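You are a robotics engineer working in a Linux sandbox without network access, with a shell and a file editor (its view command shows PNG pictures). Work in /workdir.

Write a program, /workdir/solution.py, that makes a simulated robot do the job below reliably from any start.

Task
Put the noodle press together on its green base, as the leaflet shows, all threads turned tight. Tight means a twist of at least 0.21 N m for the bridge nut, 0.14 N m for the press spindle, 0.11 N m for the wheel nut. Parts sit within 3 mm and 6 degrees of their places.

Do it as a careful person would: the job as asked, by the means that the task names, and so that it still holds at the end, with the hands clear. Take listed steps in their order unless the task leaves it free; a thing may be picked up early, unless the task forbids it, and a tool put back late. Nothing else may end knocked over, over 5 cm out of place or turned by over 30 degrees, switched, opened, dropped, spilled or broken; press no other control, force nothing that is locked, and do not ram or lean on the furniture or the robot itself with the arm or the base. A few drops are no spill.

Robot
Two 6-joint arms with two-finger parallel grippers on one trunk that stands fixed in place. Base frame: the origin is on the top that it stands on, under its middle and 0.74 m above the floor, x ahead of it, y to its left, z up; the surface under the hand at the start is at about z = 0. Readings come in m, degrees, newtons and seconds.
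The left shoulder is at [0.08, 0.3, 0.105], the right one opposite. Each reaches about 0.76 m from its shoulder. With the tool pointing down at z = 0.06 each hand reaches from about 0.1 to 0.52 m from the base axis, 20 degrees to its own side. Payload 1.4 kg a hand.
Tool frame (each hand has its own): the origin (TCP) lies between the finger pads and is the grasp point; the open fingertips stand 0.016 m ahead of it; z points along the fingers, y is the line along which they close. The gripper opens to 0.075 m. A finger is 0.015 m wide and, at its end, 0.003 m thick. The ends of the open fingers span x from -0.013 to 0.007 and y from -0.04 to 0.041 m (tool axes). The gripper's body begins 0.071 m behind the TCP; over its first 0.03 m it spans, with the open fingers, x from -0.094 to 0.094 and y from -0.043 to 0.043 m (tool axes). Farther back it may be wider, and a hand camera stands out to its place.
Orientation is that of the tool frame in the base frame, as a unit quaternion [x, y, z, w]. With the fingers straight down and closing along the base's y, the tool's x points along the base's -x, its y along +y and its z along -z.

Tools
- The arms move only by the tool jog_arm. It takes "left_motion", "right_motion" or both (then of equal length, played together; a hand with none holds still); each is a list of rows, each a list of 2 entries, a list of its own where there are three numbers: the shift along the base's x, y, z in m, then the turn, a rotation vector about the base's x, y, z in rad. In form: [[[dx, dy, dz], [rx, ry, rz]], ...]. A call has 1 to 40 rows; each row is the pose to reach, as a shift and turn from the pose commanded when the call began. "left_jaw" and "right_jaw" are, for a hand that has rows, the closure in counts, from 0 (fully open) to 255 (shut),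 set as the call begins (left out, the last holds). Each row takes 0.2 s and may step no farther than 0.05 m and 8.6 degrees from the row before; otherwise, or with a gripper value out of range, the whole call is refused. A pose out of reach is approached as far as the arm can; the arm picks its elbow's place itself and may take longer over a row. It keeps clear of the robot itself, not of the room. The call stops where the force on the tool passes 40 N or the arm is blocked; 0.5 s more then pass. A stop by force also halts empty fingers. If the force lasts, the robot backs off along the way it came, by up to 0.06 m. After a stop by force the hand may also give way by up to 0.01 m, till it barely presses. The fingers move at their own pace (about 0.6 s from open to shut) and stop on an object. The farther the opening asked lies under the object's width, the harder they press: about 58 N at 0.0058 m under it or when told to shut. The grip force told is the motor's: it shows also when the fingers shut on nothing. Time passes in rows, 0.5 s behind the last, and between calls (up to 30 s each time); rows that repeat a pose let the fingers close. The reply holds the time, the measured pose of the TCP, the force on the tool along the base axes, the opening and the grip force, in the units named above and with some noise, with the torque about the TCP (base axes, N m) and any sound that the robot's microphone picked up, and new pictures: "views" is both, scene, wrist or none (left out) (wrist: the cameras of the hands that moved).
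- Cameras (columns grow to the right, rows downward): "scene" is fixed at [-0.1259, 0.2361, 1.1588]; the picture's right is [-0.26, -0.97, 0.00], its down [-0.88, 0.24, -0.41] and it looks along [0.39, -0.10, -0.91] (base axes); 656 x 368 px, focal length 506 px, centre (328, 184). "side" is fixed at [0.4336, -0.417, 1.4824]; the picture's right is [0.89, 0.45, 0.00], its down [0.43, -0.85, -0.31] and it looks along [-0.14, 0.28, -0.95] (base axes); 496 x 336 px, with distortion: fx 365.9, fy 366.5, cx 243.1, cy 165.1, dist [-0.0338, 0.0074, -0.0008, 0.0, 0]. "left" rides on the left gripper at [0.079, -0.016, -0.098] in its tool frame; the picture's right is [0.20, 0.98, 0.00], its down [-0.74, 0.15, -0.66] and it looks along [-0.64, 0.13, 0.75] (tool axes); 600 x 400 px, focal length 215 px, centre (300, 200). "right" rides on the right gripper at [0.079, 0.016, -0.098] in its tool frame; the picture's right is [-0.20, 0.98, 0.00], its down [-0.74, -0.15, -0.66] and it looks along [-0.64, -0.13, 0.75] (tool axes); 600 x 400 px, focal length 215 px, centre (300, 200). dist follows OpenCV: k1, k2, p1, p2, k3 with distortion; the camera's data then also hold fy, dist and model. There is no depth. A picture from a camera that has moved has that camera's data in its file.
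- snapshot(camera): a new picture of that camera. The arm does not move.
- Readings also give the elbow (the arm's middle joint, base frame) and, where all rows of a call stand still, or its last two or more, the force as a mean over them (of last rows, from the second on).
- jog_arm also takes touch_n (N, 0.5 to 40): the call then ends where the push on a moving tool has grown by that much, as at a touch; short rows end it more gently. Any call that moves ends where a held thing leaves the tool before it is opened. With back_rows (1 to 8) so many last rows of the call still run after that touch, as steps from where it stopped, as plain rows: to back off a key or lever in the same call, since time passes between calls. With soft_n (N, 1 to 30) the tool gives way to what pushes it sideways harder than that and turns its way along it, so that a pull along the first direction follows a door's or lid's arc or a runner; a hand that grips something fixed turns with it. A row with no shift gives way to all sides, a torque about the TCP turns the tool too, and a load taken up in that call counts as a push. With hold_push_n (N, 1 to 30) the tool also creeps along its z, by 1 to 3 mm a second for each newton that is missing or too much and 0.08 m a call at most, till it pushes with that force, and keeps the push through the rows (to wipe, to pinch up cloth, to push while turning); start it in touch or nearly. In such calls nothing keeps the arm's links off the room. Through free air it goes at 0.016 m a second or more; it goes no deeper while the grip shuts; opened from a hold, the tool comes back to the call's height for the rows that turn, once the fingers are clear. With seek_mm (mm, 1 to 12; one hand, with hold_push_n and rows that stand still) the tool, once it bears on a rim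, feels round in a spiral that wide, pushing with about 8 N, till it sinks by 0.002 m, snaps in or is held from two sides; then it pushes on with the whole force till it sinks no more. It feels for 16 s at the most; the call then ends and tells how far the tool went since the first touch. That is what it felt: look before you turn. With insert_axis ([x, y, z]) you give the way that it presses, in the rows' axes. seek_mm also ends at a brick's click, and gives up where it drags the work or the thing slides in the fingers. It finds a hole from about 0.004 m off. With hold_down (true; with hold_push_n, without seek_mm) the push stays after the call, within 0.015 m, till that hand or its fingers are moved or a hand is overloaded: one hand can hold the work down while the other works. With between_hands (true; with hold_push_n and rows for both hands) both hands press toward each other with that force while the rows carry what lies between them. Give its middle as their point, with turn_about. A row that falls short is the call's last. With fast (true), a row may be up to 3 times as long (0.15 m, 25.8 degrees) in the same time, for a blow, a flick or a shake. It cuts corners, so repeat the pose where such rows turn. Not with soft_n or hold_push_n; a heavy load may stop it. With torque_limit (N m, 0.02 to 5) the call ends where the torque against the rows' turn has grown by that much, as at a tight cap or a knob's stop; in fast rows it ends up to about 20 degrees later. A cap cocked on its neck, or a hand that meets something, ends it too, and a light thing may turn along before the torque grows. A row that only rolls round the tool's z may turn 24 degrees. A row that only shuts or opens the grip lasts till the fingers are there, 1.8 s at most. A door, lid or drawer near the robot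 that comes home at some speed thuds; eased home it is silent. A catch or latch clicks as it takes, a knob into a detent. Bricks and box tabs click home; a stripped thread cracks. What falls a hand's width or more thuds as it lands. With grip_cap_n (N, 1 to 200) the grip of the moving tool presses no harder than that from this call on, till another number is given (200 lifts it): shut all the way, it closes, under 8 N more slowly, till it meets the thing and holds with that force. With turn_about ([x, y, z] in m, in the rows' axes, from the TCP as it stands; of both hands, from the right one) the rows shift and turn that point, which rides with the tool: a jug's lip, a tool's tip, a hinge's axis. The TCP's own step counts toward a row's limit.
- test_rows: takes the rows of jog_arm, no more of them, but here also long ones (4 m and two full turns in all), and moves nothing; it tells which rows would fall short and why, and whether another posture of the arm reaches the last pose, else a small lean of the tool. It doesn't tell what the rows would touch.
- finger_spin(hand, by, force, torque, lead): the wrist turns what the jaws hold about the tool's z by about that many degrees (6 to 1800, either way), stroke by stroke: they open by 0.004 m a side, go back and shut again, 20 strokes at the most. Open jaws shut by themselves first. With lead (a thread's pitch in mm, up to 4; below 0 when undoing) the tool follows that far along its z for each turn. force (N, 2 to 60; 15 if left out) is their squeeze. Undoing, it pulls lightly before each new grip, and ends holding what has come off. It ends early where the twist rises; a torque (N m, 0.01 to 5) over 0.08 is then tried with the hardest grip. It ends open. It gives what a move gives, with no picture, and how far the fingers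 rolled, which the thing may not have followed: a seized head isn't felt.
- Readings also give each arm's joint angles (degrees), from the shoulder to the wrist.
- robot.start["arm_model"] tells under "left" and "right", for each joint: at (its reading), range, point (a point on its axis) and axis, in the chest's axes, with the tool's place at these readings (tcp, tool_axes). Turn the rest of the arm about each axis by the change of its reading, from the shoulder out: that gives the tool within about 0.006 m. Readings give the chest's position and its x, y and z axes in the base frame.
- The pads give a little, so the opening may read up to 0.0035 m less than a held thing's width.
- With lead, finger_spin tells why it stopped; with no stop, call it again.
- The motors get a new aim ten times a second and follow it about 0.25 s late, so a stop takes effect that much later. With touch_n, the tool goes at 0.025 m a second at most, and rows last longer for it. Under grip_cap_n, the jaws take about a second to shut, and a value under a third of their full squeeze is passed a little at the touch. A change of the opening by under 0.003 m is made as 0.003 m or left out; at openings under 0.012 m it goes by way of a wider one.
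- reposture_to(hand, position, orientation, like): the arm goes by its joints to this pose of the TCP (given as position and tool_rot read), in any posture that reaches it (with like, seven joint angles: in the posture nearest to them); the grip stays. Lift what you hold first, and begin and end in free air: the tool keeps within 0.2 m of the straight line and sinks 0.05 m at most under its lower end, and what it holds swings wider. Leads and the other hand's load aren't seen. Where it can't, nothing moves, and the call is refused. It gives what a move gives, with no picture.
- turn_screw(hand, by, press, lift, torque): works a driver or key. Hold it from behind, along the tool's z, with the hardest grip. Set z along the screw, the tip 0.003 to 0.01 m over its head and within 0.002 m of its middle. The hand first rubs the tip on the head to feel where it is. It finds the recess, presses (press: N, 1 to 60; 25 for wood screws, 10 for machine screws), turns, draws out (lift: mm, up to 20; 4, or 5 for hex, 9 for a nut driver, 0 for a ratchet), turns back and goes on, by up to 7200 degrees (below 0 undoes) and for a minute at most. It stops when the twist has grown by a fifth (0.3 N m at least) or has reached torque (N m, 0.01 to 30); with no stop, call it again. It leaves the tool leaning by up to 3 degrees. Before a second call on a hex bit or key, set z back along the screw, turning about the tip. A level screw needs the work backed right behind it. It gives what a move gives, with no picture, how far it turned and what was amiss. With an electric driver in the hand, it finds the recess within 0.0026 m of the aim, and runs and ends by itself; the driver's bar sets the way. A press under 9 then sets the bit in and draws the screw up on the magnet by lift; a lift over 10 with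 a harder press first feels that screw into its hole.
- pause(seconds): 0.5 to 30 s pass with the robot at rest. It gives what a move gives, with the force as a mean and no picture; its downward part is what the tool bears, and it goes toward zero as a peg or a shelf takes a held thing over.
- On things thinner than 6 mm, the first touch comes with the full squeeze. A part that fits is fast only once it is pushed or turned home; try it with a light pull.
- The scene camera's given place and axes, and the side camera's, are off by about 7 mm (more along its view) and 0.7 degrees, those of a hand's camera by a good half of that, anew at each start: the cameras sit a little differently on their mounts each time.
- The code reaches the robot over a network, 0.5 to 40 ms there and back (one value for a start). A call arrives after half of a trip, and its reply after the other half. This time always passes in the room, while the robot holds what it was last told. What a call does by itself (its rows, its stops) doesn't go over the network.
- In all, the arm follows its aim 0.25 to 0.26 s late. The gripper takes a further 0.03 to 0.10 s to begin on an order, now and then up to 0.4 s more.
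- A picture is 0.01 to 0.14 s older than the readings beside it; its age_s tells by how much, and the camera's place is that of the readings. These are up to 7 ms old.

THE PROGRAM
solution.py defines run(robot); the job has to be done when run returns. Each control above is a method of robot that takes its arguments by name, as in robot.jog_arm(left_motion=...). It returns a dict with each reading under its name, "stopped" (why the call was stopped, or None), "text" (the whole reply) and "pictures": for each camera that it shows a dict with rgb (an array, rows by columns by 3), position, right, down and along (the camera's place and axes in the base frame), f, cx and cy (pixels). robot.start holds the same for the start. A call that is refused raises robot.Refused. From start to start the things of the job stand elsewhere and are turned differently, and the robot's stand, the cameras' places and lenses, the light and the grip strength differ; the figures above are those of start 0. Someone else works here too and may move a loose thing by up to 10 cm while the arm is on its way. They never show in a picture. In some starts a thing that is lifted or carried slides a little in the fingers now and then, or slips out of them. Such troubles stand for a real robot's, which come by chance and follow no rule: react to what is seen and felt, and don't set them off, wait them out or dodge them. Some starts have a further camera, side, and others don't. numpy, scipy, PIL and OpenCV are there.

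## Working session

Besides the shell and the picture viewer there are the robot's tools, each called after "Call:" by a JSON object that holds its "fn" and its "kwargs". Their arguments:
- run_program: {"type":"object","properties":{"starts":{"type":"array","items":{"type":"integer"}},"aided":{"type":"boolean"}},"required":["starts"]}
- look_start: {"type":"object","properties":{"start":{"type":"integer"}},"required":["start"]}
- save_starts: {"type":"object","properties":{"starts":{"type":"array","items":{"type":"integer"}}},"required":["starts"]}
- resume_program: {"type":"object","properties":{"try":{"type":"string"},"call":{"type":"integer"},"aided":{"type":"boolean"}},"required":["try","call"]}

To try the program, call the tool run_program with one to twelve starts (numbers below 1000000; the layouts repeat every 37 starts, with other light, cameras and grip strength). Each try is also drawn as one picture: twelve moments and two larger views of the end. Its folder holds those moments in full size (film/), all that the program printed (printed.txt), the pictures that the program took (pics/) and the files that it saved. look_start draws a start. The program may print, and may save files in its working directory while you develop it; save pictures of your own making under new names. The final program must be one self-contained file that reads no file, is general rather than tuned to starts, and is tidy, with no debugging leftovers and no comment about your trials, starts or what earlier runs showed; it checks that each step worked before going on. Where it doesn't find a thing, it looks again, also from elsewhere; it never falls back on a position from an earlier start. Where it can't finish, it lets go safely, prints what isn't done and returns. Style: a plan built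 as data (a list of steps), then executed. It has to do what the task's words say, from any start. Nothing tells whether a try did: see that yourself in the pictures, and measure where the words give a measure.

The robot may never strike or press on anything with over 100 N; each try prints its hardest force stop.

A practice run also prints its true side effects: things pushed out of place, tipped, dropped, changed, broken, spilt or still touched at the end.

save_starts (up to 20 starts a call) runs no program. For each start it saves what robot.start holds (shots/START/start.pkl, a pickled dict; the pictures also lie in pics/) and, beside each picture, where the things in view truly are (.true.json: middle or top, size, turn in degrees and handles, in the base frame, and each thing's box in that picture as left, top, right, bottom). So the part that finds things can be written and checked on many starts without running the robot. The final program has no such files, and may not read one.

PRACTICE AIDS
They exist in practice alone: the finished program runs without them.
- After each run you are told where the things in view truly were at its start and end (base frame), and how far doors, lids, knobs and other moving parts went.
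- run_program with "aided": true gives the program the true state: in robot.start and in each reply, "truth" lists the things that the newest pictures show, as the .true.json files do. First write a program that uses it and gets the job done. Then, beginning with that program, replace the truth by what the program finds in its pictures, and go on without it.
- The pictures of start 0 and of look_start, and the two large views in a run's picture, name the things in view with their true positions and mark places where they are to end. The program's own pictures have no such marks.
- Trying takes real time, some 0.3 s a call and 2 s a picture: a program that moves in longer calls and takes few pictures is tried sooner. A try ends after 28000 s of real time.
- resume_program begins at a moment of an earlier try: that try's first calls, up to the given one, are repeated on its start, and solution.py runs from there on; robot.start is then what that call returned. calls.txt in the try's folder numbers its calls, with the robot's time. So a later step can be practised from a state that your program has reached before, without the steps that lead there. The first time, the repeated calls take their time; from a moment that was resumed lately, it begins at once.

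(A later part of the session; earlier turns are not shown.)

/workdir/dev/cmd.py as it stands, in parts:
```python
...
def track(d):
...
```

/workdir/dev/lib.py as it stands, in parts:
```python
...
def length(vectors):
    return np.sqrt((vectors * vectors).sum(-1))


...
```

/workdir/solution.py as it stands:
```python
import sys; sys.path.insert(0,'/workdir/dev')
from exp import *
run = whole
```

```bash
cd /workdir; cat src/70_job*
```

```text
# ---------------------------------------------------------------- the job

# A part goes to x on the base, in or on another part.  Heights (mm) are those of its foot: where it
# begins to engage and where it ends.  It goes the last millimetres (turn) only by turning, and a
# thread must then bear the torque (N m).
Step = namedtuple("Step", "kind x on entry seat turn torque", defaults=[0, 0])
PLAN = [
    Step("drip pan", 0, "base", 22, 18),
    Step("noodle sieve", 0, "drip pan", 35, 21),
    Step("short pillar", ROD_X, "base", 211, 18),
    Step("short pillar", -ROD_X, "base", 211, 18),
    Step("barrel yoke", 0, "base", 211, 73),
    Step("noodle die", 0, "barrel yoke", 89, 83),
    Step("dough barrel", 0, "noodle die", 97, 86),
    Step("wooden plunger", 0, "dough barrel", 146, 86),
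    Step("thrust pad", 0, "wooden plunger", 165, 158),
    Step("tall pillar", ROD_X, "base", 211, 83),
    Step("tall pillar", -ROD_X, "base", 211, 83),
    Step("press bridge", 0, "base", 211, 183),
    Step("bridge nut", ROD_X, "base", 211, 197, 7.3, 0.21),
    Step("bridge nut", -ROD_X, "base", 211, 197, 7.3, 0.21),
    Step("press spindle", 0, "press bridge", 207, 176, 9.5, 0.14),
    Step("hand wheel", 0, "press spindle", 247, 225, 9),
    Step("wheel nut", 0, "press spindle", 247, 237, 5.5, 0.11),
]
OUTLOOKS = np.array([[-12, -15, 87, 80, -8, -72], [-2, -22, 99, 78, -33, -99], [54, -2, 88, 77, -53, -106],
                     [89, -20, 108, 81, -64, -104], [58, -18, 94, 81, 21, 72], [1, -24, 104, 81, 42, 104]]) * DEG
SURVEY = [*OUTLOOKS[:4], PARK, *OUTLOOKS[4:], PARK]
SWINGS = np.array([0, -16, 10]) * DEG
ATTEMPTS = 16


class Job:
    def __init__(self, robot):
        self.robot, self.world = robot, World()
        self.mishaps = Trouble, robot.Refused, ValueError, cv2.error
        self.world.note(robot.start)
        self.arms = {hand: Arm(robot, self.world, hand) for hand in SIDE}
        self.views, self.wanted = [], None
        self.ruled_out, self.failed_grips, self.spent_spots = [], [], []

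    # ------------------------------------------------------------ seeing

    def rise(self, arm):
        """Lifts the tool straight up, leaning it outward as much as the wrist needs."""
        start = arm.pose
        tilts = np.arange(0, 60, 2)[:, None] * DEG * np.r_[0, 0, 0, np.sin(arm.q[0]), -np.cos(arm.q[0]), 0]
        path = [arm.q]
        for height in np.arange(0.015, 0.28 - start[2, 3], 0.015):
            q = arm.joints(shift(z=height) @ nudged(start, tilts))
            path.append(q[np.minimum(joint_leeway(q), 3 * DEG).argmax()])
        if len(path) > 1:
            arm.follow(paced(arm.hand, np.array(path), 0.5))

    def pictures(self, *arms):
        """New views from the cameras of these arms."""
        reply = self.robot.jog_arm(views="wrist", **{arm.hand + "_motion": [[[0, 0, 0], [0, 0, 0]]] for arm in arms})
        self.world.note(reply)
        for arm in self.arms.values():
            arm.check_hold(reply)
        return [self.world.view(arm.hand, reply["pictures"][arm.hand]) for arm in arms]

    def overviews(self):
        return [self.world.view(camera, self.robot.snapshot(camera=camera)["pictures"][camera])
                for camera in self.robot.start["pictures"] if camera not in SIDE]

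    @contextmanager
    def keeping_views(self):
        try:
            yield
        finally:
            self.world.kept = []

    def gather(self, swing):
        """Adds views of the whole table to the kept ones, from outlooks that are swung aside by an angle."""
        for hand, postures in (("left", [PARK]), ("right", SURVEY), ("left", SURVEY)):
            for q in postures:
                self.arms[hand].travel(mirrored(hand, q if q is PARK else q + np.r_[swing, np.zeros(5)]))
                if q is not PARK:
                    self.world.kept += self.pictures(self.arms[hand])
        self.world.kept += self.overviews()

    def survey(self):
        world = self.world
        world.kept = [world.view(camera, picture) for camera, picture in self.robot.start["pictures"].items()]
        for arm in self.arms.values():
            self.rise(arm)
        for swing in SWINGS:
            self.gather(swing)
            if sum(len(sightings(world, view, ["base"], 0.6)) for view in world.kept) >= 4:
                break
        map_table(world, world.kept)
        if missing(world, "base"):
            raise Trouble("the base is nowhere to be seen")
        find_leaflet(world, world.kept, world.the("base"))
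        world.add("wall", backward(world.pose(world.the("base"))), spread_of(1, 1))
        if not take_stock(world, world.kept):
            self.gather(SWINGS[1])
            take_stock(world, world.kept)
        align_spokes(world, world.kept, world.the("hand wheel"))
        world.kept = []

    def look(self, *arms):
        """Fits the world to new pictures from these arms; gives each seen thing's support."""
        self.views = self.pictures(*arms)
        supports = self.study(self.views)
        doubtful = built_support(supports) < 0.3 * len(arms)
        if doubtful and follow_base(self.world, self.views + self.overviews()) > 0.006:
            raise Trouble("the base has shifted")
        return supports

    def study(self, views):
        world = self.world
        for thing in world.present:
            if thing.holder:
                world.loosen(thing, spread_of([0.4, 0.1, 0.4], 0.5), np.zeros(3))
            else:
                world.loosen(thing, resting_spread(thing.kind, thing.anchor, 0.3, 0.1))
        supports, changed = world.supports(world.fit(views)), False
        for thing, support in supports.items():
            if thing.holder:
                changed |= self.follow_slide(views, thing, support)
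            elif support < 0.3 and not thing.fitted and thing.kind != "base":
                if paints_of(thing.kind) or thing is self.wanted or len(views) > 2:
                    thing.lost = True
                    changed |= locate(world, views, thing, NEARBY, least_support(thing.kind) + 0.1)
                    thing.lost = False
            if thing.kind == "hand wheel" and not thing.holder and (support > 0.3 or changed):
                align_spokes(world, views, thing)
        return world.supports(world.fit(views)) if changed else supports

    def follow_slide(self, views, thing, support):
        """Tries whether the views show a held thing slid, tipped or swivelled in the fingers."""
        if support > (0.9 if len(views) > 1 else 0.6):
            return False
        world, arm, large = self.world, self.arms[thing.holder], bounding_ball(thing.kind)[1] > 0.025
        top = max([0] + [piece.high for piece in SHAPES[thing.kind] if 2.2 * piece.radius > arm.opening])
        drops = np.arange(0, max(top - inverse(world.local(thing))[2, 3], MM, 0.008 * (support < 0.75)), 0.007)
        slid = [shift(*-drop * arm.pose[2, :3]) @ world.local(thing) for drop in drops]
        turned = [turn(1, angle * DEG) @ pose for pose in slid[:2] for angle in (-10, 10) if large and support < 0.75]
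        if support < 0.4:
            turned.append(inverse(arm.hold.pose))
        if support < 0.4 and thing.kind in BARS:
            turned += [pose @ turn(2, angle * DEG) for pose in (slid[0], turned[-1]) for angle in (8, -8, 16, -16, 24, -24, 32, -32)]
        spread = spread_of([2.5, 1, 2.5], [2, 4, 2] if large else [1, 2, 1])
        better = world.try_poses(views, thing, slid, spread, support + 0.07)
        return (world.try_poses(views, thing, turned, spread, max(support + 0.15, better + 0.03)) or better) > 0

    def find_on_base(self, step, thing):
        """Looks from two sides whether a thing is in its place, or stuck on the way there."""
        world, seat = self.world, self.seat_pose(step)
        for arm in sorted(self.arms.values(), key=lambda arm: length((arm.pose - seat)[:3, 3])):
            arm.travel(viewpoint(world, arm.space(), middle_of(thing.kind, seat), 0.22, 40 * DEG))
        support = self.look(*self.arms.values()).get(thing, 0.65)
        poses = list(seat @ shift(z=np.linspace(step.turn, step.entry - step.seat, 3) * MM))
        for piece in SHAPES[thing.kind]:
            if piece.colour == "hole":
                poses += list(poses[0] @ shift(piece.x) @ turn(2, np.array([8, -8, 16, -16]) * DEG) @ shift(-piece.x))
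        if world.try_poses(self.views, thing, [seat, *poses], spread_of(4, 4), max(support - 0.05, 0.4)):
            thing.lost = False
        thing.fitted = self.sits(thing, seat, step.turn * MM * bool(step.torque))

    def sits(self, thing, seat, leeway=0.0):
        """Whether the thing is seen on its seat, or up to so far above it."""
        pose = inverse(seat) @ self.world.pose(thing)
        off = pose[:3, 3] - np.clip(pose[2, 3], 0, leeway) * UP
        return not thing.lost and length(off) < 0.0035 and pose[2, 2] > np.cos(6 * DEG)

    def look_at(self, arm, point, distance, elevation, across=None):
        """Adds a view of a point on the table to the kept ones."""
        self.park(self.arms[OTHER[arm.hand]])
        arm.travel(viewpoint(self.world, arm.space(), point, distance, elevation * DEG, across))
        self.look(arm)
        self.world.kept += self.views

    def nearest_arms(self, point):
        return sorted(self.arms.values(), key=lambda arm: length(arm_root(arm.hand) - point))

    def find(self, thing):
        """Seeks a lost thing: from over its last place with either hand, then all over the table."""
        world = self.world
        last = middle_of(thing.kind, world.pose(thing)) * [1, 1, 0]
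        with self.keeping_views():
            for arm in self.nearest_arms(last):
                self.look_at(arm, last, 0.32, 65)
                reach = NEARBY * (2 if paints_of(thing.kind) else 1)
                if locate(world, world.kept, thing, reach, least_support(thing.kind) + 0.1, True, self.ruled_out):
                    break
            else:
                self.gather(RANDOM.uniform(*SWINGS[1:]))
                self.study(world.kept[2:])
                if not locate(world, world.kept, thing, ANYWHERE, least_support(thing.kind), True, self.ruled_out):
                    self.ruled_out = []
                    raise Trouble("it is nowhere to be seen")
        if thing.kind not in LYING:
            self.inspect(thing)

    def inspect(self, thing):
        """Looks closely at a thing, from above and from where its ends differ most, to tell how it rests."""
        world, kind = self.world, thing.kind
        arm = self.nearest_arms(world.pose(thing)[:3, 3])[0]
        with self.keeping_views():
            for distance, elevation in ((0.18, 70), (0.13 + height_of(kind) / 2, 35)):
                pose = world.pose(thing)
                across = pose[:3, 2] if kind in LYING else np.cross(UP, pose[:3, 2])
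                self.look_at(arm, middle_of(kind, pose), distance, elevation, across)
                thing.lost = True
                locate(world, world.kept, thing, 0.06, 0.3, True, hunches=[pose])
            if thing.lost:
                self.ruled_out.append(middle_of(kind, world.pose(thing)))
                raise Trouble("a close look doesn't show it")
            settle_attitude(world, world.kept, thing)

    # ------------------------------------------------------------ taking and setting down

    def park(self, arm):
        if joint_travel(arm.q - mirrored(arm.hand, PARK)) > 0.03:
            arm.travel(mirrored(arm.hand, PARK))

    def untangle(self):
        """Makes room when an arm is hemmed in: each hand backs off to where it has most, and an empty one parks."""
        for arm in self.arms.values():
            with suppress(*self.mishaps):
                poses = shift(*0.02 * np.mgrid[-1:2, -1:2, 0:3].reshape(3, -1)) @ arm.pose
                q = arm.joints(poses)
                rooms = arm.space().room(q) + arm.space().room((q + arm.q) / 2)
                arm.glide(poses[np.argmax(rooms - (joint_leeway(q) < 0))], 0.3)
                if not arm.held:
                    self.park(arm)

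    def allowed(self, hand, pose):
        """Whether a grip is worth trying: it hasn't failed, and the robot's own guard lets the tool there."""
        arm = self.arms[hand]
        if any(length(step_between(pose, failed) / spread_of(15, 20)) < 1 for failed in self.failed_grips):
            return False
        if min(length(pose[:2, 3] - arm_root(side)[:2]) for side in SIDE) > 0.27 and pose[0, 3] > 0.2:
            return True
        self.park(self.arms[OTHER[hand]])
        rows = step_between(tool_pose(hand, arm.aim), tool_pose(hand, np.linspace(arm.aim, arm.joints(shift(z=-0.004) @ pose), 40)))
        return not re.search(r"40 \(row", self.robot.test_rows(**{hand + "_motion": rows.reshape(-1, 2, 3).tolist()})["text"])

    def approach(self, thing, transfer):
        """Puts the open fingers round the thing, checking on the way that it is there; tells whether they got there."""
        world, arm, hold = self.world, self.arms[transfer.hand], transfer.hold

        def above(height):
            pose = world.pose(thing) @ transfer.spin @ hold.pose
            return pose @ shift(z=-height) if transfer.towed or thing.holder else shift(z=height) @ pose

        planned, clear, arm.hold = above(0), above(hover(thing.kind)), hold
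        if not thing.holder:
            self.park(self.arms[OTHER[arm.hand]])
        arm.stay(opening=hold.opening)
        arm.travel(arm.joints(clear))
        for height in (0.015, 0.0):
            if self.look(arm).get(thing, 1) < least_support(thing.kind) - 0.19 and not thing.holder:
                self.ruled_out.append(middle_of(thing.kind, world.pose(thing)))
                self.failed_grips.append(planned)
                world.lose(thing)
            if thing.lost or length(step_between(planned, above(0)) / spread_of(12, 12)) > 1:
                arm.glide(clear)
                raise Trouble("it isn't where it was")
            arm.glide(above(height))
        return arm.settle(above(0), 1.2 * MM) < 0.004

    def pick(self, thing, transfer):
        arm, planned = self.arms[transfer.hand], self.world.pose(thing) @ transfer.spin @ transfer.hold.pose
        grasped = self.approach(thing, transfer) and arm.grasp()
        taken_at, lift = arm.pose, shift(z=lift_for(self.world, thing))
        if grasped:
            arm.attach(thing, transfer.spin)
            arm.glide(lift @ taken_at, 0.4)
            if arm.read("force")[2] > -8 or (arm.pose - lift @ taken_at)[2, 3] > -0.025:
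                arm.settle(lift @ taken_at, 0.012, 1)
                self.look(arm)
                return
        self.failed_grips.append(planned)
        arm.release()
        arm.glide(lift @ taken_at)
        self.look(arm)
        raise Trouble("the fingers didn't get it")

    def turn_over(self, thing):
        """Passes a thing that is held from beneath to the other hand, which holds it from above."""
        giver, taker = self.arms[thing.holder], self.arms[OTHER[thing.holder]]
        transfer = Chooser(self.world, thing).meeting(giver)
        giver.travel(giver.joints(transfer.goal @ inverse(self.world.local(thing))))
        grasped = self.approach(thing, transfer) and taker.grasp()
        emptied = giver if grasped else taker
        emptied.release()
        if grasped:
            taker.attach(thing, transfer.spin)
        emptied.glide(emptied.pose @ shift(z=-hover(thing.kind)))
        self.look(giver, taker)
        if not grasped:
            raise BadGrip("the other hand didn't get it")

    def tow(self, thing, transfer):
        """Drags the thing over the table, and looks where it has got to."""
        world, arm = self.world, self.arms[transfer.hand]
        way = shift(*(transfer.goal - world.pose(thing))[:2, 3])
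        self.approach(thing, transfer)
        arm.stay(opening=0, grip_cap_n=30)
        arm.glide(way @ arm.pose, 0.25, push=0 if transfer.hold.width else 3, pressing=True)
        arm.release()
        arm.glide(arm.pose @ shift(z=-hover(thing.kind)))
        world.put(thing, transfer.goal, spread_of(1, 1))
        world.lose(thing)

    def watch(self, berth, elevation):
        """Sends the other hand to where its camera sees the berth's entry from the side."""
        world, arm, watcher = self.world, berth.arm, self.arms[OTHER[berth.arm.hand]]
        space, mouth = Space(world, watcher.hand, watcher.opening, other_q=berth.postures()), berth.seat()[:3, 3] + berth.entry * UP
        across = mouth - (arm.pose @ world.mount(arm.hand))[:3, 3]
        watcher.travel(viewpoint(world, space, mouth, 0.18, elevation, across))

    def bring(self, berth, elevation=20 * DEG):
        """Carries the held thing to just over its entry, and lines it up under both cameras.

        Tells whether they show it held in a way that leaves the hand room to go on.
        """
        arm = berth.arm
        self.park(self.arms[OTHER[arm.hand]])
        arm.travel(arm.joints(berth.tool(berth.entry + 0.022)))
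        self.watch(berth, elevation)
        for height in (0.01, 0.004):
            if self.look(*self.arms.values()).get(berth.thing, 1) < 0.2 or not berth.has_room:
                return False
            arm.glide(berth.tool(berth.entry + height))
        arm.settle(berth.tool(berth.entry + 0.003), 0.9 * MM)
        return True

    def let_go(self, berth, height=0.0, on=None):
        """Leaves the thing at this height over its seat; tells whether both cameras then show it there."""
        world, arm, thing = self.world, berth.arm, berth.thing
        left_at, seat = world.pose(thing), shift(z=height) @ berth.seat()
        aside = np.clip((left_at - seat)[:2, 3], -MM, MM) if on else (left_at - seat)[:2, 3]
        arm.release()
        thing.fitted = bool(on)
        world.put(thing, shift(*aside) @ seat @ turn(2, yaw_of(inverse(seat) @ left_at)),
                  spread_of([1, 1, 0.5], [0.3, 0.3, 1]) if on else resting_spread(thing.kind, seat, 2, 2), on)
        arm.glide(shift(z=0.02) @ arm.pose, 0.4)
        views = self.pictures(*self.arms.values())
        support = self.study(views).get(thing, 1)
        if support < 0.6 and not world.try_poses(views, thing, [left_at], spread_of(3, 4), max(support + 0.2, 0.55)) and support < 0.25:
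            world.lose(thing)
        arm.glide(shift(z=berth.entry - height - berth.rest + 0.008) @ arm.pose, 0.6)
        return self.sits(thing, shift(z=height) @ berth.seat())

    def set_down(self, arm, spot=None):
        """Puts the held thing on the table."""
        if spot is None:
            spot = Chooser(self.world, arm.held, self.spent_spots).spot_for(arm.hand, arm.hold)
        self.spent_spots.append(middle_of(arm.held.kind, spot))
        berth = Berth(arm, arm.held, spot.copy, hover(arm.held.kind) - 0.022, False)
        self.bring(berth, 30 * DEG)
        berth.sink(0, 0.5 * MM)
        self.let_go(berth)

    def lower(self, arm):
        """Puts the held thing straight down on whatever is under it."""
        start, thing = arm.pose, arm.held
        for _ in range(40):
            arm.nudge(np.r_[-0.01 * UP, 0, 0, 0])
            if arm.read("force")[2] > 5.5:
                break
        arm.release()
        self.world.lose(thing)
        arm.glide(start)

    def put_away(self, arm):
        try:
            self.set_down(arm)
        except BadGrip:
            self.lower(arm)

    # ------------------------------------------------------------ the steps

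    def place_of(self, step):
        return self.world.pose(self.world.the("base")) @ shift(step.x * MM, 0, step.seat * MM)

    def seat_pose(self, step):
        """Where a part goes in: as near to its place as the part that takes it allows."""
        seat, below = self.place_of(step), self.world.pose(self.world.the(step.on))
        aside = (below @ shift(step.x * MM, 0, step.entry * MM - below[2, 3]) - seat)[:2, 3]
        return shift(*unit(aside) * max(length(aside) - 0.5 * MM, 0)) @ seat

    def take(self, step, thing):
        """Gets the thing into a hand, held so that it can go to its place."""
        for _ in range(6):
            if thing.lost:
                self.find(thing)
            if thing.kind in LYING:
                self.inspect(thing)
            rise = (step.entry - step.seat) * MM + 0.025
            transfer = Chooser(self.world, thing, self.spent_spots).choose(self.seat_pose(step), rise, step.turn > 0, self.allowed)
            if not transfer:
                self.failed_grips = []
                self.world.lose(thing)
                raise Trouble("neither hand can take it where it seems to be")
            if transfer.towed:
                self.tow(thing, transfer)
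                continue
            self.pick(thing, transfer)
            if thing.kind in BARS and self.world.pose(thing)[2, 2] < 0.7:
                self.turn_over(thing)
            if transfer.goal is None:
                return
            self.set_down(self.arms[thing.holder], transfer.goal)
        raise Trouble("no grip suits its place")

    def fit(self, step, thing, attempt):
        """Puts the held thing in its place, or into the start of its thread."""
        arm = self.arms[thing.holder]
        berth = Berth(arm, thing, partial(self.seat_pose, step), (step.entry - step.seat) * MM, step.turn > 0,
                      slide=0.04 if step.x and not step.turn else 0.0)
        if not self.bring(berth, (20, 40, 10)[attempt % 3] * DEG):
            raise BadGrip("it isn't in the fingers as it was taken")
        height, look = step.turn * MM if step.torque else 0.0, partial(self.look, *self.arms.values())
        has_play, off_centre = not (step.turn or step.x), 2 * MM if colour_of(thing.kind) == "rim" else 1.1 * MM
        try:
            berth.insert(step.turn * MM + berth.rest, look)
            if step.turn and not step.torque:
                berth.key()
            look()
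            if not berth.is_down(height + berth.rest) or length(berth.offset[:2]) > 0.005:
                raise Trouble("it doesn't go in")
            if step.torque:
                berth.start_thread()
            if has_play:
                berth.centre(self.place_of(step))
        except Trouble:
            if berth.withdraw() or not arm.held:
                raise
        thing.fitted = self.let_go(berth, height, self.world.the("base"))
        if thing.fitted and has_play and length(berth.way_to(self.place_of(step))) > off_centre:
            berth.regrip()
            berth.centre(self.place_of(step))
            thing.fitted = self.let_go(berth, height, self.world.the("base"))
        if not thing.fitted:
            raise Trouble("it doesn't sit in its place")

    def screw(self, step, thing):
        """Turns a thing that has caught its thread down till it is tight."""
        world, chooser = self.world, Chooser(self.world, thing)
        hand, hold = chooser.options[chooser.rate_goal(self.seat_pose(step), 0.035, True).argmax()]
        arm, seat = self.arms[hand], partial(self.seat_pose, step)
        arm.hold, height = hold, np.clip((world.pose(thing) - seat())[2, 3], MM, step.turn * MM)
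        berth = Berth(arm, thing, seat, 0.012, True)
        self.park(self.arms[OTHER[hand]])
        arm.stay(opening=hold.opening)
        arm.travel(arm.joints(berth.tool(height + 0.025)))
        self.watch(berth, 20 * DEG)
        self.look(*self.arms.values())
        arm.glide(berth.tool(height))
        arm.settle(berth.tool(height), 1.2 * MM)
        world.loosen(thing, spread_of([0, 0, step.turn / 2], 0))
        try:
            berth.tighten(height, step.torque)
        except Trouble:
            arm.release()
            arm.glide(shift(z=0.025) @ arm.pose)
            self.look(*self.arms.values())
            raise
        world.put(thing, seat(), spread_of(1, 1))
        if not self.let_go(berth, 0.0, world.the("base")):
            raise Trouble("it is tight short of its place")

    def do(self, step):
        """Carries a step out; after a mishap it goes on from whatever state that left."""
        spare = [thing for thing in self.world.things if thing.kind == step.kind and not thing.fitted]
        thing = min(spare, key=lambda thing: (thing.lost, length((self.world.pose(thing) - self.seat_pose(step))[:2, 3])))
        self.wanted, regrip = thing, False
        self.ruled_out, self.failed_grips, self.spent_spots = [], [], []
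        for attempt in range(ATTEMPTS):
            held_before = bool(thing.holder)
            try:
                if thing.holder and regrip:
                    self.put_away(self.arms[thing.holder])
                    if thing.kind in TUMBLING and not thing.lost:
                        self.inspect(thing)
                aside = length((self.world.pose(thing) - self.seat_pose(step))[:2, 3])
                if not (thing.fitted or thing.holder) and aside < (0.08 if thing.lost else 0.02):
                    self.find_on_base(step, thing)
                if not (thing.fitted or thing.holder):
                    self.take(step, thing)
                if not thing.fitted:
                    self.fit(step, thing, attempt)
                if step.torque:
                    self.screw(step, thing)
                return
            except self.mishaps as trouble:
                print(f"{step.kind}: {trouble}")
                regrip = isinstance(trouble, BadGrip) or (held_before and not regrip)
                if isinstance(trouble, NoWay):
                    self.untangle()
        raise Trouble(f"the {step.kind} could not be fitted")

    def leave(self):
        """Sets down what is still held, and clears the hands off the work."""
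        for arm in sorted(self.arms.values(), key=lambda arm: not arm.held):
            for empty in (self.put_away, self.put_away, self.lower):
                with suppress(*self.mishaps):
                    if arm.held:
                        empty(arm)
            with suppress(*self.mishaps):
                self.park(arm)


def run(robot):
    job, steps = Job(robot), list(PLAN)
    try:
        job.survey()
        while steps:
            job.do(steps[0])
            steps.pop(0)
    except job.mishaps as trouble:
        print(f"Stopped: {trouble}.  Not done: {', '.join(step.kind for step in steps)}.")
    job.leave()
```

```bash
cd /workdir; cat src/65_berth*; rm -f runs/056_*/look*.pkl; rm -rf runs/056_*/pics; for d in runs/056_*; do case $d in *162) ;; *) rm -f $d/state*.pkl;; esac; done; du -sh runs; cat dev/exp.py; cat dev/cmd.py
```

```text
# ---------------------------------------------------------------- seating and screwing

class Berth:
    """An arm's work on a thing at its seat, which is entered from some height above it.

    Where the hand has no room to go all the way, the thing may be left to slide the rest, up to a limit.
    """

    def __init__(self, arm, thing, seat, entry, turning, slide=0.0):
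        self.world, self.arm, self.thing, self.seat, self.entry = arm.world, arm, thing, seat, entry
        self.holes = np.array([(piece.x, 0, 0) for piece in SHAPES[thing.kind] if piece.colour == "hole"] or [(0, 0, 0)])
        self.yaw = self.stroke = 0.0
        yaws = yaw_of(symmetries(None, 72) if turning else symmetries(thing.kind))
        space, rests = self.space(), np.arange(0, slide + MM, 0.008)
        rates = np.array([comfort(space, self.tool(rest, yaws), entry + 0.022 - rest, turning) for rest in rests])
        if rates.max() < 0:
            raise BadGrip("it can't be set down as it is held")
        self.rest, rates = next((rest, row) for rest, row in zip(rests, rates) if row.max() > 0)
        self.yaw, free = yaws[rates.argmax()], np.roll(rates > 0, -rates.argmax())
        if turning:
            ahead, behind = free.argmin() - 1, free[::-1].argmin()
            self.yaw, self.stroke = self.yaw + ahead * 5 * DEG, min(ahead + behind, 27) * 5 * DEG

    def space(self):
        hand = self.arm.hand
        return Space(self.world, hand, self.arm.hold.opening, None, [self.thing], mirrored(OTHER[hand], PARK))

    @property
    def has_room(self):
        """Whether the hand can go all the way in with the thing as it is held now."""
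        return self.space().ease(self.tool(np.linspace(self.rest, self.entry, 4))).min() > -0.8

    @property
    def grip(self):
        """The tool's pose in the thing's frame."""
        return inverse(self.world.local(self.thing)) if self.thing.holder else self.arm.hold.pose

    def tool(self, height, yaw=0.0):
        """The tool's pose that has the thing at this height over its seat."""
        return shift(z=height) @ self.seat() @ turn(2, self.yaw + yaw) @ self.grip

    @property
    def offset(self):
        return (self.arm.pose @ inverse(self.grip) - self.seat())[:3, 3]

    @property
    def holes_now(self):
        """Where the thing's holes are in the seat's frame, or its middle."""
        return carry(inverse(self.seat()) @ self.arm.pose @ inverse(self.grip), self.holes)

    @property
    def heights(self):
        return self.holes_now @ self.seat()[2, :3]

    @property
    def is_astray(self):
        """Whether one of two holes is too far from its rod to feel for it."""
        return len(self.holes) > 1 and length((np.abs(self.holes_now) - np.abs(self.holes))[:, :2]).max() > 0.005

    def is_down(self, height):
        """Whether the thing has got to this height; deep in, it may stay a little higher for drooping in the fingers."""
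        return self.heights.max() < height + np.clip(0.4 * (self.entry - height), 0.0035, 0.0055)

    @property
    def swung(self):
        return yaw_of(self.arm.pose @ inverse(self.tool(0)))

    def postures(self):
        """Postures that span the arm's work here."""
        heights, yaws = np.meshgrid(np.linspace(0, self.entry + 0.03, 4), np.linspace(0, -self.stroke, int(3 * self.stroke) + 1))
        return self.arm.joints(self.tool(heights.ravel(), yaws.ravel()))

    @property
    def is_guided(self):
        """Whether the thing is well on a single rod, on which it may have pivoted in the fingers."""
        return len(self.holes) == 1 and self.entry > 0.1 and self.offset[2] < self.entry - 0.006

    @property
    def askew(self):
        """The turn that brings the hand upright."""
        return step_between(self.arm.pose, self.tool(0))[3:]

    def shove(self, up):
        """Moves the thing up or down and toward the seat's axis; one with two holes is also straightened."""
        aside = (self.arm.pose - self.tool(0))[:2, 3] if self.is_guided else self.offset[:2]
        self.arm.nudge(np.r_[-0.7 * aside, up, 0.6 * self.askew * (len(self.holes) > 1)])

    def sink(self, height, within):
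        """Lowers the thing toward a height, gently; tells whether it got there."""
        for _ in range(int(max(self.offset[2] - height, 0) / 0.04) + 4):
            way = self.offset[2] - height
            if way < within:
                return True
            self.shove(-min(way - 0.005, 0.04) if way > 0.016 else -way - 0.5 * MM)
            if "leant on" in self.arm.reply["text"]:
                raise BadGrip("the arm is in the way")
            pressed = self.arm.read("force")[2] > (5.5 if len(self.holes) == 1 else 2.5)
            if pressed or (self.is_guided and length(self.askew) > 6 * DEG):
                break
        return self.offset[2] < height + within

    def straighten(self, up):
        """Stops pressing, and brings the thing upright onto the seat's axis, so much higher."""
        self.arm.relax()
        self.arm.settle(self.tool(self.offset[2] + up), 0.9 * MM, 3)

    def feel(self):
        """Feels for the way in: round in a spiral, or by swaying the thing about the lower of its holes."""
        arm, beat = self.arm, np.linspace(0, 2 * np.pi, 25)[1:]
        if len(self.holes) == 1:
            self.straighten(0.002)
            arm.stay(hold_push_n=6, seek_mm=5, insert_axis=[0, 0, -1], pressing=False)
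            arm.ease_off()
            if self.is_guided and self.offset[2] > 0.02:
                self.straighten(0)
        else:
            pivot = self.world.pose(self.thing) @ shift(*self.holes[self.heights.argmin()])
            sway = pivot @ shift(0.003 * np.sin(3 * beat)) @ turn(2, 2.5 * DEG * np.sin(beat)) @ inverse(pivot)
            arm.follow(arm.joints(sway @ arm.aimed_pose), pressing=True)

    def insert(self, height, look):
        """Lowers the thing through the entry to a height, feeling for the way in where it is held up."""
        for goal, within in ((max(self.entry - 0.008, height), 0.002), (height, 0.001)):
            for tries_left in range(2 if self.entry > 0.1 or len(self.holes) > 1 else 1, -1, -1):
                if not self.sink(goal, within) or len(self.holes) > 1:
                    look()
                if self.is_down(goal + MM * (goal > height)):
                    break
                if self.is_astray or not tries_left:
                    raise Trouble("it doesn't go in")
                self.feel()

    def way_to(self, place):
        """How far (x, y) the thing's middle has to go to be at a place."""
        return (middle_of(self.thing.kind, place) - middle_of(self.thing.kind, self.world.pose(self.thing)))[:2]

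    def centre(self, place):
        """Shifts the seated thing right onto its place, so that the play of stacked parts doesn't add up."""
        if self.thing.holder and length(self.way_to(place)) > 0.5 * MM:
            goal = shift(*np.clip(self.way_to(place), -0.002, 0.002), 0.3 * MM) @ self.arm.pose
            self.arm.relax()
            self.arm.settle(goal, 0.45 * MM, 6)

    def regrip(self):
        """Comes down on the seated thing again, and takes hold of it."""
        arm, pose = self.arm, self.world.pose(self.thing)
        spin = turn(2, yaw_of(inverse(pose) @ self.seat()) + self.yaw)
        arm.glide(pose @ spin @ self.grip)
        if arm.settle(pose @ spin @ self.grip, 0.9 * MM) < 0.002 and arm.grasp():
            arm.attach(self.thing, spin)

    def withdraw(self):
        """Lifts the thing off again; tells whether it came free."""
        self.arm.relax()
        for _ in range(24):
            if self.heights.min() > self.entry + 0.006:
                return True
            self.shove(0.014)
            if self.arm.read("force")[2] < -9:
                break
        return False

    def swing(self, start, end, height, speed, push=0.0, **options):
        """Swings the tool about the seat's axis, once the jaws have done as told; tells whether it got round."""
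        arm = self.arm
        q = arm.joints(self.tool(height, np.linspace(start, end, 40)))
        return arm.follow(np.vstack([arm.aim, paced(arm.hand, np.vstack([arm.aim, q + arm.strain(q, push)]), speed)]), **options)

    def key(self):
        """Turns the thing on the end of a hexagon till it drops over it."""
        for yaw in np.arange(4 * DEG, min(self.stroke, 80 * DEG), 4 * DEG):
            if self.offset[2] < 0.004:
                break
            self.arm.follow(self.arm.joints(self.tool(self.offset[2], -yaw))[None], push=3, pressing=True)
        self.sink(0, 0.001)

    def start_thread(self):
        """Turns the thing into its thread, and tries with a light pull that it has caught."""
        height = self.offset[2]
        self.swing(0, -self.stroke, height, 0.7, push=4.5, pressing=True)
        pressed = self.offset[2]
        self.arm.relax(push=-3)
        if self.offset[2] > min(height + 0.004, pressed + 0.003):
            raise Trouble("the thread has not caught")

    def tighten(self, height, torque):
        """Turns the thing stroke by stroke till it bears more than the torque.

        The fingers' squeeze limits the torque.  As they would slip off in a long stroke, the
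        strokes are short once the thread resists.
        """
        arm, idle, twists, turned = self.arm, [0.04], [], 0.0
        angle, squeeze = self.stroke, 30.0
        while len(twists) < 14 and turned < 20 * np.pi:
            limit = {"torque_limit": 0.05 + 0.5 * torque} if angle == self.stroke else {}
            whole = self.swing(0, -angle, height, 0.8, pressing=True, opening=0, grip_cap_n=min(squeeze, 200), **limit)
            if abs(arm.opening - arm.hold.width) > 0.004:
                raise Trouble("the fingers slipped off it")
            twist = (arm.read("torque")[2] - np.median(idle)) * whole
            if whole and twist < 0.06:
                idle.append(arm.read("torque")[2])
                angle = self.stroke
            else:
                twists.append(twist)
                angle, squeeze = 20 * DEG, squeeze * (1.25 if twist < torque + 0.12 and not limit else 1)
            turned -= self.swung
            if sum(twist > torque + 0.05 for twist in twists) >= 2 and len(twists) >= 4:
                return
            height = max(height + self.swung / (2 * np.pi) * MM, 1.5 * MM)
            self.swing(self.swung, 0, height, 1.0, opening=arm.hold.width + 0.012)
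            arm.settle(self.tool(height), 1.8 * MM, 2)
        if max(twists, default=0) < torque + 0.03:
            raise Trouble("it doesn't get tight")
975M	runs
from harness import *
@guarded
def whole(robot):
    trace();lib.run(Rec(robot));note('END')
def first(n):
  @guarded
  def run(robot):
    trace();del lib.PLAN[n:];lib.run(Rec(robot));note('END')
  return run
def drop(job,thing,rnd,to):
    arm=job.arms[thing.holder];w=job.world
    q1=mirrored(arm.hand,PARK);way=arm.space().way(arm.aim,arm.joints(Berth(arm,thing,to.copy,.03,False).tool(0.2)))
    q=np.vstack([paced(arm.hand,np.linspace(a,b,40),0.8) for a,b in zip(way,way[1:])]);k=min(rnd.integers(0,6),len(q)-3)
    if k>0: arm.follow(q[:k])
    arm.held=None;at=w.pose(thing)[:3,3];arm.follow(q[k:k+3],opening=min(arm.opening+0.006,.075));w.lose(thing);note(job.robot.n,'DROPPED from',at.round(2))
def drops(table):
  @guarded
  def run(robot):
    trace();job=Job(Rec(robot));job.survey();s=int(os.getcwd().split('start')[-1]);w=job.world;rnd=np.random.default_rng(s)
    for i in table(s):
        step=PLAN[i]._replace(on='base');note('STEP',i,step.kind)
        C=[t for t in w.things if t.kind==step.kind];thing=C[rnd.integers(len(C))];job.wanted=thing;job.ruled_out=[];job.failed_grips=[];job.spent_spots=[];dropped=False
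        for k in range(5):
            try:
                if not thing.holder: job.take(step,thing)
                if not dropped: dropped=True;drop(job,thing,rnd,job.seat_pose(step));job.find(thing);abs(w.pose(thing)[2,2])<.5 and rnd.random()<.5 and job.tow(thing,Chooser(w,thing).roll(w.pose(thing),job.allowed));job.take(step,thing)
                note('TAKEN');job.set_down(job.arms[thing.holder]);note('RESULT',tr(job,step.kind));break
            except job.mishaps as t: note('TROUBLE',t)
        job.leave()
    note('END')
  return run
def again(table):
  @guarded
  def run(robot):
    s=int(os.getcwd().split('start')[-1]);d,n,a,b=table[s];job=resume(robot,f'{d}_start{s}',n)
    try:
        for step in PLAN[a:b]: job.do(step)
    except job.mishaps as t: note('Stopped',t)
    job.leave();note('END')
  return run
def clumsy(p):
  @guarded
  def run(robot):
    trace();rnd=np.random.default_rng(int(os.getcwd().split('start')[-1]));old=Arm.follow;oa=Arm.attach
    def attach(s,*a): oa(s,*a);s.doomed=rnd.random()<p
    def follow(s,q,pressing=False,push=0.0,opening=None,**o):
        if s.held and getattr(s,'doomed',0) and len(q)>12 and not pressing:
            s.doomed=False;k=min(int(14*rnd.random()**1.4),len(q)-4);thing=s.held
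            if k: old(s,q[:k])
            s.held=None;at=s.world.pose(thing)[:3,3];old(s,q[k:k+3],opening=min(s.opening+0.006,.075));s.world.lose(thing);note(s.robot.n,'DROPPED from',at.round(2));raise Trouble('test drop')
        return old(s,q,pressing,push,opening,**o)
    Arm.attach=attach;Arm.follow=follow;lib.run(Rec(robot));note('END')
  return run
def jam(more):
  @guarded
  def run(robot):
    job=resume(robot,'043_start120',101);w=job.world;step=PLAN[2];w.note(robot.start)
    for a in job.arms.values(): a.aim=a.q;a.reply=robot.start
    t=min([t for t in w.things if t.kind==step.kind],key=lambda t:length(w.pose(t)[:2,3]-[.484,.016]));arm=job.arms['right'];arm.hold=HOLDS[t.kind][2]
    w.put(t,arm.pose@inverse(arm.hold.pose),spread_of(2,2));arm.attach(t,np.eye(4));job.wanted=job.focus=t
    b=Berth(arm,t,partial(job.seat_pose,step),(step.entry-step.seat)*MM,False,slide=0.04);b.yaw+=b.swung;say(b,'begin');note(b.rest,six(step_between(arm.pose,b.tool(0))),(arm.q/DEG).round())
    wrap_method(Berth,'shove',lambda b,r,u:(say(b,'shove %.0f'%(u*1e3)),note('   ',six(step_between(arm.pose,b.tool(0))),(arm.q/DEG).round(),(arm.aim/DEG).round(),arm.read('torque'))))
    more(job,b);job.look(*job.arms.values());note('END')
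  return run
def shoved(n):
  @guarded
  def run(robot):
    trace();del lib.PLAN[n:];rnd=np.random.default_rng(int(os.getcwd().split('start')[-1]));old=Job.fit
    def fit(s,step,thing,attempt):
        w=s.world;b=w.the('base');true=w.pose(b)
        if attempt==0 and rnd.random()<.6:
            size=rnd.uniform(8,20)*MM;a=rnd.uniform(0,6.3)
            M=true@shift(-.082)@turn(2,rnd.choice([-1,1])*size/.164)@shift(.082)@inverse(true) if rnd.random()<.6 else shift(size*np.cos(a),size*np.sin(a))
            for t in w.things:
                if t is b or t.fitted: t.anchor=M@t.anchor
            note('SHOVED',mm(size))
        old(s,step,thing,attempt)
    Job.fit=fit;lib.run(Rec(robot));note('END')
  return run
def perch(table):
  @guarded
  def run(robot):
    trace();job=Job(Rec(robot));job.survey();s=int(os.getcwd().split('start')[-1]);w=job.world;rnd=np.random.default_rng(s)
    for i,on in table(s):
        step=PLAN[i]._replace(on='base');thing=w.the(step.kind);under=w.the(on);job.wanted=thing;job.ruled_out=[];job.failed_grips=[];job.spent_spots=[];dropped=False
        if thing.lost or under.lost: continue
        note('STEP',i,step.kind,'ON',on)
        for k in range(5):
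            try:
                if not thing.holder: job.take(step,thing)
                if not dropped:
                    arm=job.arms[thing.holder];job.park(job.arms[OTHER[arm.hand]]);r=0.75*bounding_ball(step.kind)[1]
                    for _ in range(60):
                        at=middle_of(on,w.pose(under))*[1,1,0]+np.r_[rnd.uniform(-r,r,2),height_of(on)+.035]
                        tools=shift(*at)@attitudes(step.kind)[int(step.kind in LYING)]@symmetries(None)@inverse(w.local(thing));c=comfort(arm.space(),tools,.03)
                        if c.max()>0: break
                    else: note('NO WAY');job.set_down(arm);break
                    dropped=True;arm.travel(arm.joints(tools[c.argmax()]));arm.held=None;w.lose(thing);arm.stay(opening=arm.hold.opening);arm.glide(shift(z=.04)@arm.pose);note(job.robot.n,'DROPPED from',at.round(3))
                    job.find(thing);job.take(step,thing)
                note('TAKEN');job.set_down(job.arms[thing.holder]);note('RESULT',tr(job,step.kind));break
            except job.mishaps as t:
                note('TROUBLE',t,tr(job,step.kind))
                if 'nowhere' in str(t): break
        job.leave()
    note('END')
  return run
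from harness import *
from scipy.spatial.transform import Rotation as R
import sys
def track(d):
    C={}
    for n,name,k,r in readlog(d):
        if name!='jog_arm': continue
        for h in SIDE:
            P=np.array(r[h+'_position']);Q=R.from_quat(r[h+'_tool_rot']);m=k.get(h+'_motion')
            if h not in C or (m and (r['stopped'] or 'out of reach' in r['text'] or 'hold_push_n' in k)): C[h]=P,Q;tag='RESET'
            elif m: C[h]=C[h][0]+m[-1][0],R.from_rotvec(m[-1][1])*C[h][1];tag=''
            if m: yield n,h,(C[h][0]-P)*1000,(C[h][1]*Q.inv()).as_rotvec()/DEG,r,len(m),tag,np.array(m[-1][0])*1000
if __name__=='__main__':
    a,b=int(sys.argv[2]),int(sys.argv[3])
    for n,h,dp,dr,r,l,tag,m in track(sys.argv[1]):
        if a<=n<=b and h.startswith(sys.argv[4]): print(n,h[0],l,m.round(),dp.round(),dr.round(1),r[h+'_joint angles'],r[h+'_force'],tag)
```

```bash
cd /workdir; cp dev/lib.py solution.py; cd dev; export OMP_NUM_THREADS=1; cat > lag.py <<'E'
from cmd import *
E
mv cmd.py told.py; cat > lag.py <<'E'
from told import *
import glob
A=[]
for d in sorted(glob.glob('../runs/%s_*'%sys.argv[1])):
    d=os.path.basename(d);big=[]
    for n,h,dp,dr,r,l,tag,m in track(d):
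        A.append([*dp,*dr,r[h+'_joint angles'][3],*r[h+'_force']])
        if length(dp-[0,0,5])>25: big.append((n,h[0],int(length(dp)),int(length(dr)),int(r[h+'_joint angles'][3])))
    print(d,len(big),big[:14])
A=np.array(A)
for p in (1,10,50,90,99,99.9): print(p,np.percentile(A,p,axis=0).round(1),np.percentile(length(A[:,:3]),p).round(1),np.percentile(length(A[:,3:6]),p).round(1))
E
python lag.py 056
```

```text
056_start147 2 [(847, 'r', 23, 5, 95), (848, 'r', 25, 6, 96)]
056_start157 2 [(794, 'l', 21, 3, 68), (795, 'l', 21, 4, 68)]
056_start158 5 [(428, 'r', 24, 4, 66), (451, 'r', 47, 7, 75), (473, 'r', 29, 4, 81), (496, 'r', 33, 6, 81), (518, 'r', 40, 6, 79)]
056_start159 0 []
056_start160 2 [(878, 'r', 24, 6, 49), (879, 'r', 43, 6, 48)]
056_start161 2 [(167, 'l', 23, 3, 86), (168, 'l', 23, 3, 86)]
056_start162 45 [(161, 'r', 25, 3, 117), (162, 'r', 25, 3, 117), (200, 'r', 25, 5, 110), (498, 'r', 36, 8, 20), (500, 'r', 34, 7, 21), (504, 'r', 30, 9, 48), (505, 'r', 44, 13, 49), (506, 'r', 58, 17, 49), (507, 'r', 71, 21, 49), (508, 'r', 76, 21, 47), (509, 'r', 79, 22, 45), (510, 'r', 80, 22, 43), (511, 'r', 82, 23, 43), (512, 'r', 82, 23, 43)]
056_start163 1 [(429, 'r', 20, 2, 89)]
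056_start164 34 [(153, 'l', 30, 4, 128), (154, 'l', 30, 4, 128), (302, 'l', 31, 5, 105), (303, 'l', 31, 5, 105), (307, 'l', 29, 5, 56), (308, 'l', 30, 5, 56), (309, 'l', 31, 6, 60), (310, 'l', 32, 6, 60), (311, 'l', 31, 6, 63), (312, 'l', 29, 6, 64), (318, 'l', 31, 6, 66), (319, 'l', 31, 6, 66), (320, 'l', 31, 5, 66), (481, 'l', 33, 4, 68)]
056_start165 2 [(727, 'r', 36, 4, 43), (728, 'r', 48, 7, 30)]
056_start179 7 [(131, 'l', 22, 3, 105), (132, 'l', 22, 3, 105), (446, 'l', 31, 6, 98), (487, 'l', 37, 5, 77), (488, 'l', 50, 7, 78), (733, 'r', 20, 7, 59), (734, 'r', 31, 3, 57)]
056_start182 2 [(137, 'r', 20, 2, 103), (138, 'r', 20, 2, 103)]
1 [ -6.2  -7.  -12.5  -3.4  -3.   -2.4  42.1  -3.6  -3.2  -3.6] 0.0 0.0
10 [-1.8 -2.3 -3.8 -0.7 -1.  -0.8 60.7 -1.6 -1.2 -1.9] 1.2 0.3
50 [ 0.3 -0.3  0.1  0.  -0.  -0.1 87.8  0.   0.  -0.1] 3.0 0.7
90 [  2.7   2.    5.8   0.6   0.5   0.3 132.8   1.2   1.2   1.4] 9.2 1.9
99 [ 15.3  12.6  17.3   2.4   2.4   1.  152.9   3.1   3.1   4.9] 25.0 5.3
99.9 [ 20.6  17.3  32.9   5.3   4.4   3.9 160.4   4.8   5.    8.8] 42.0 7.7
```

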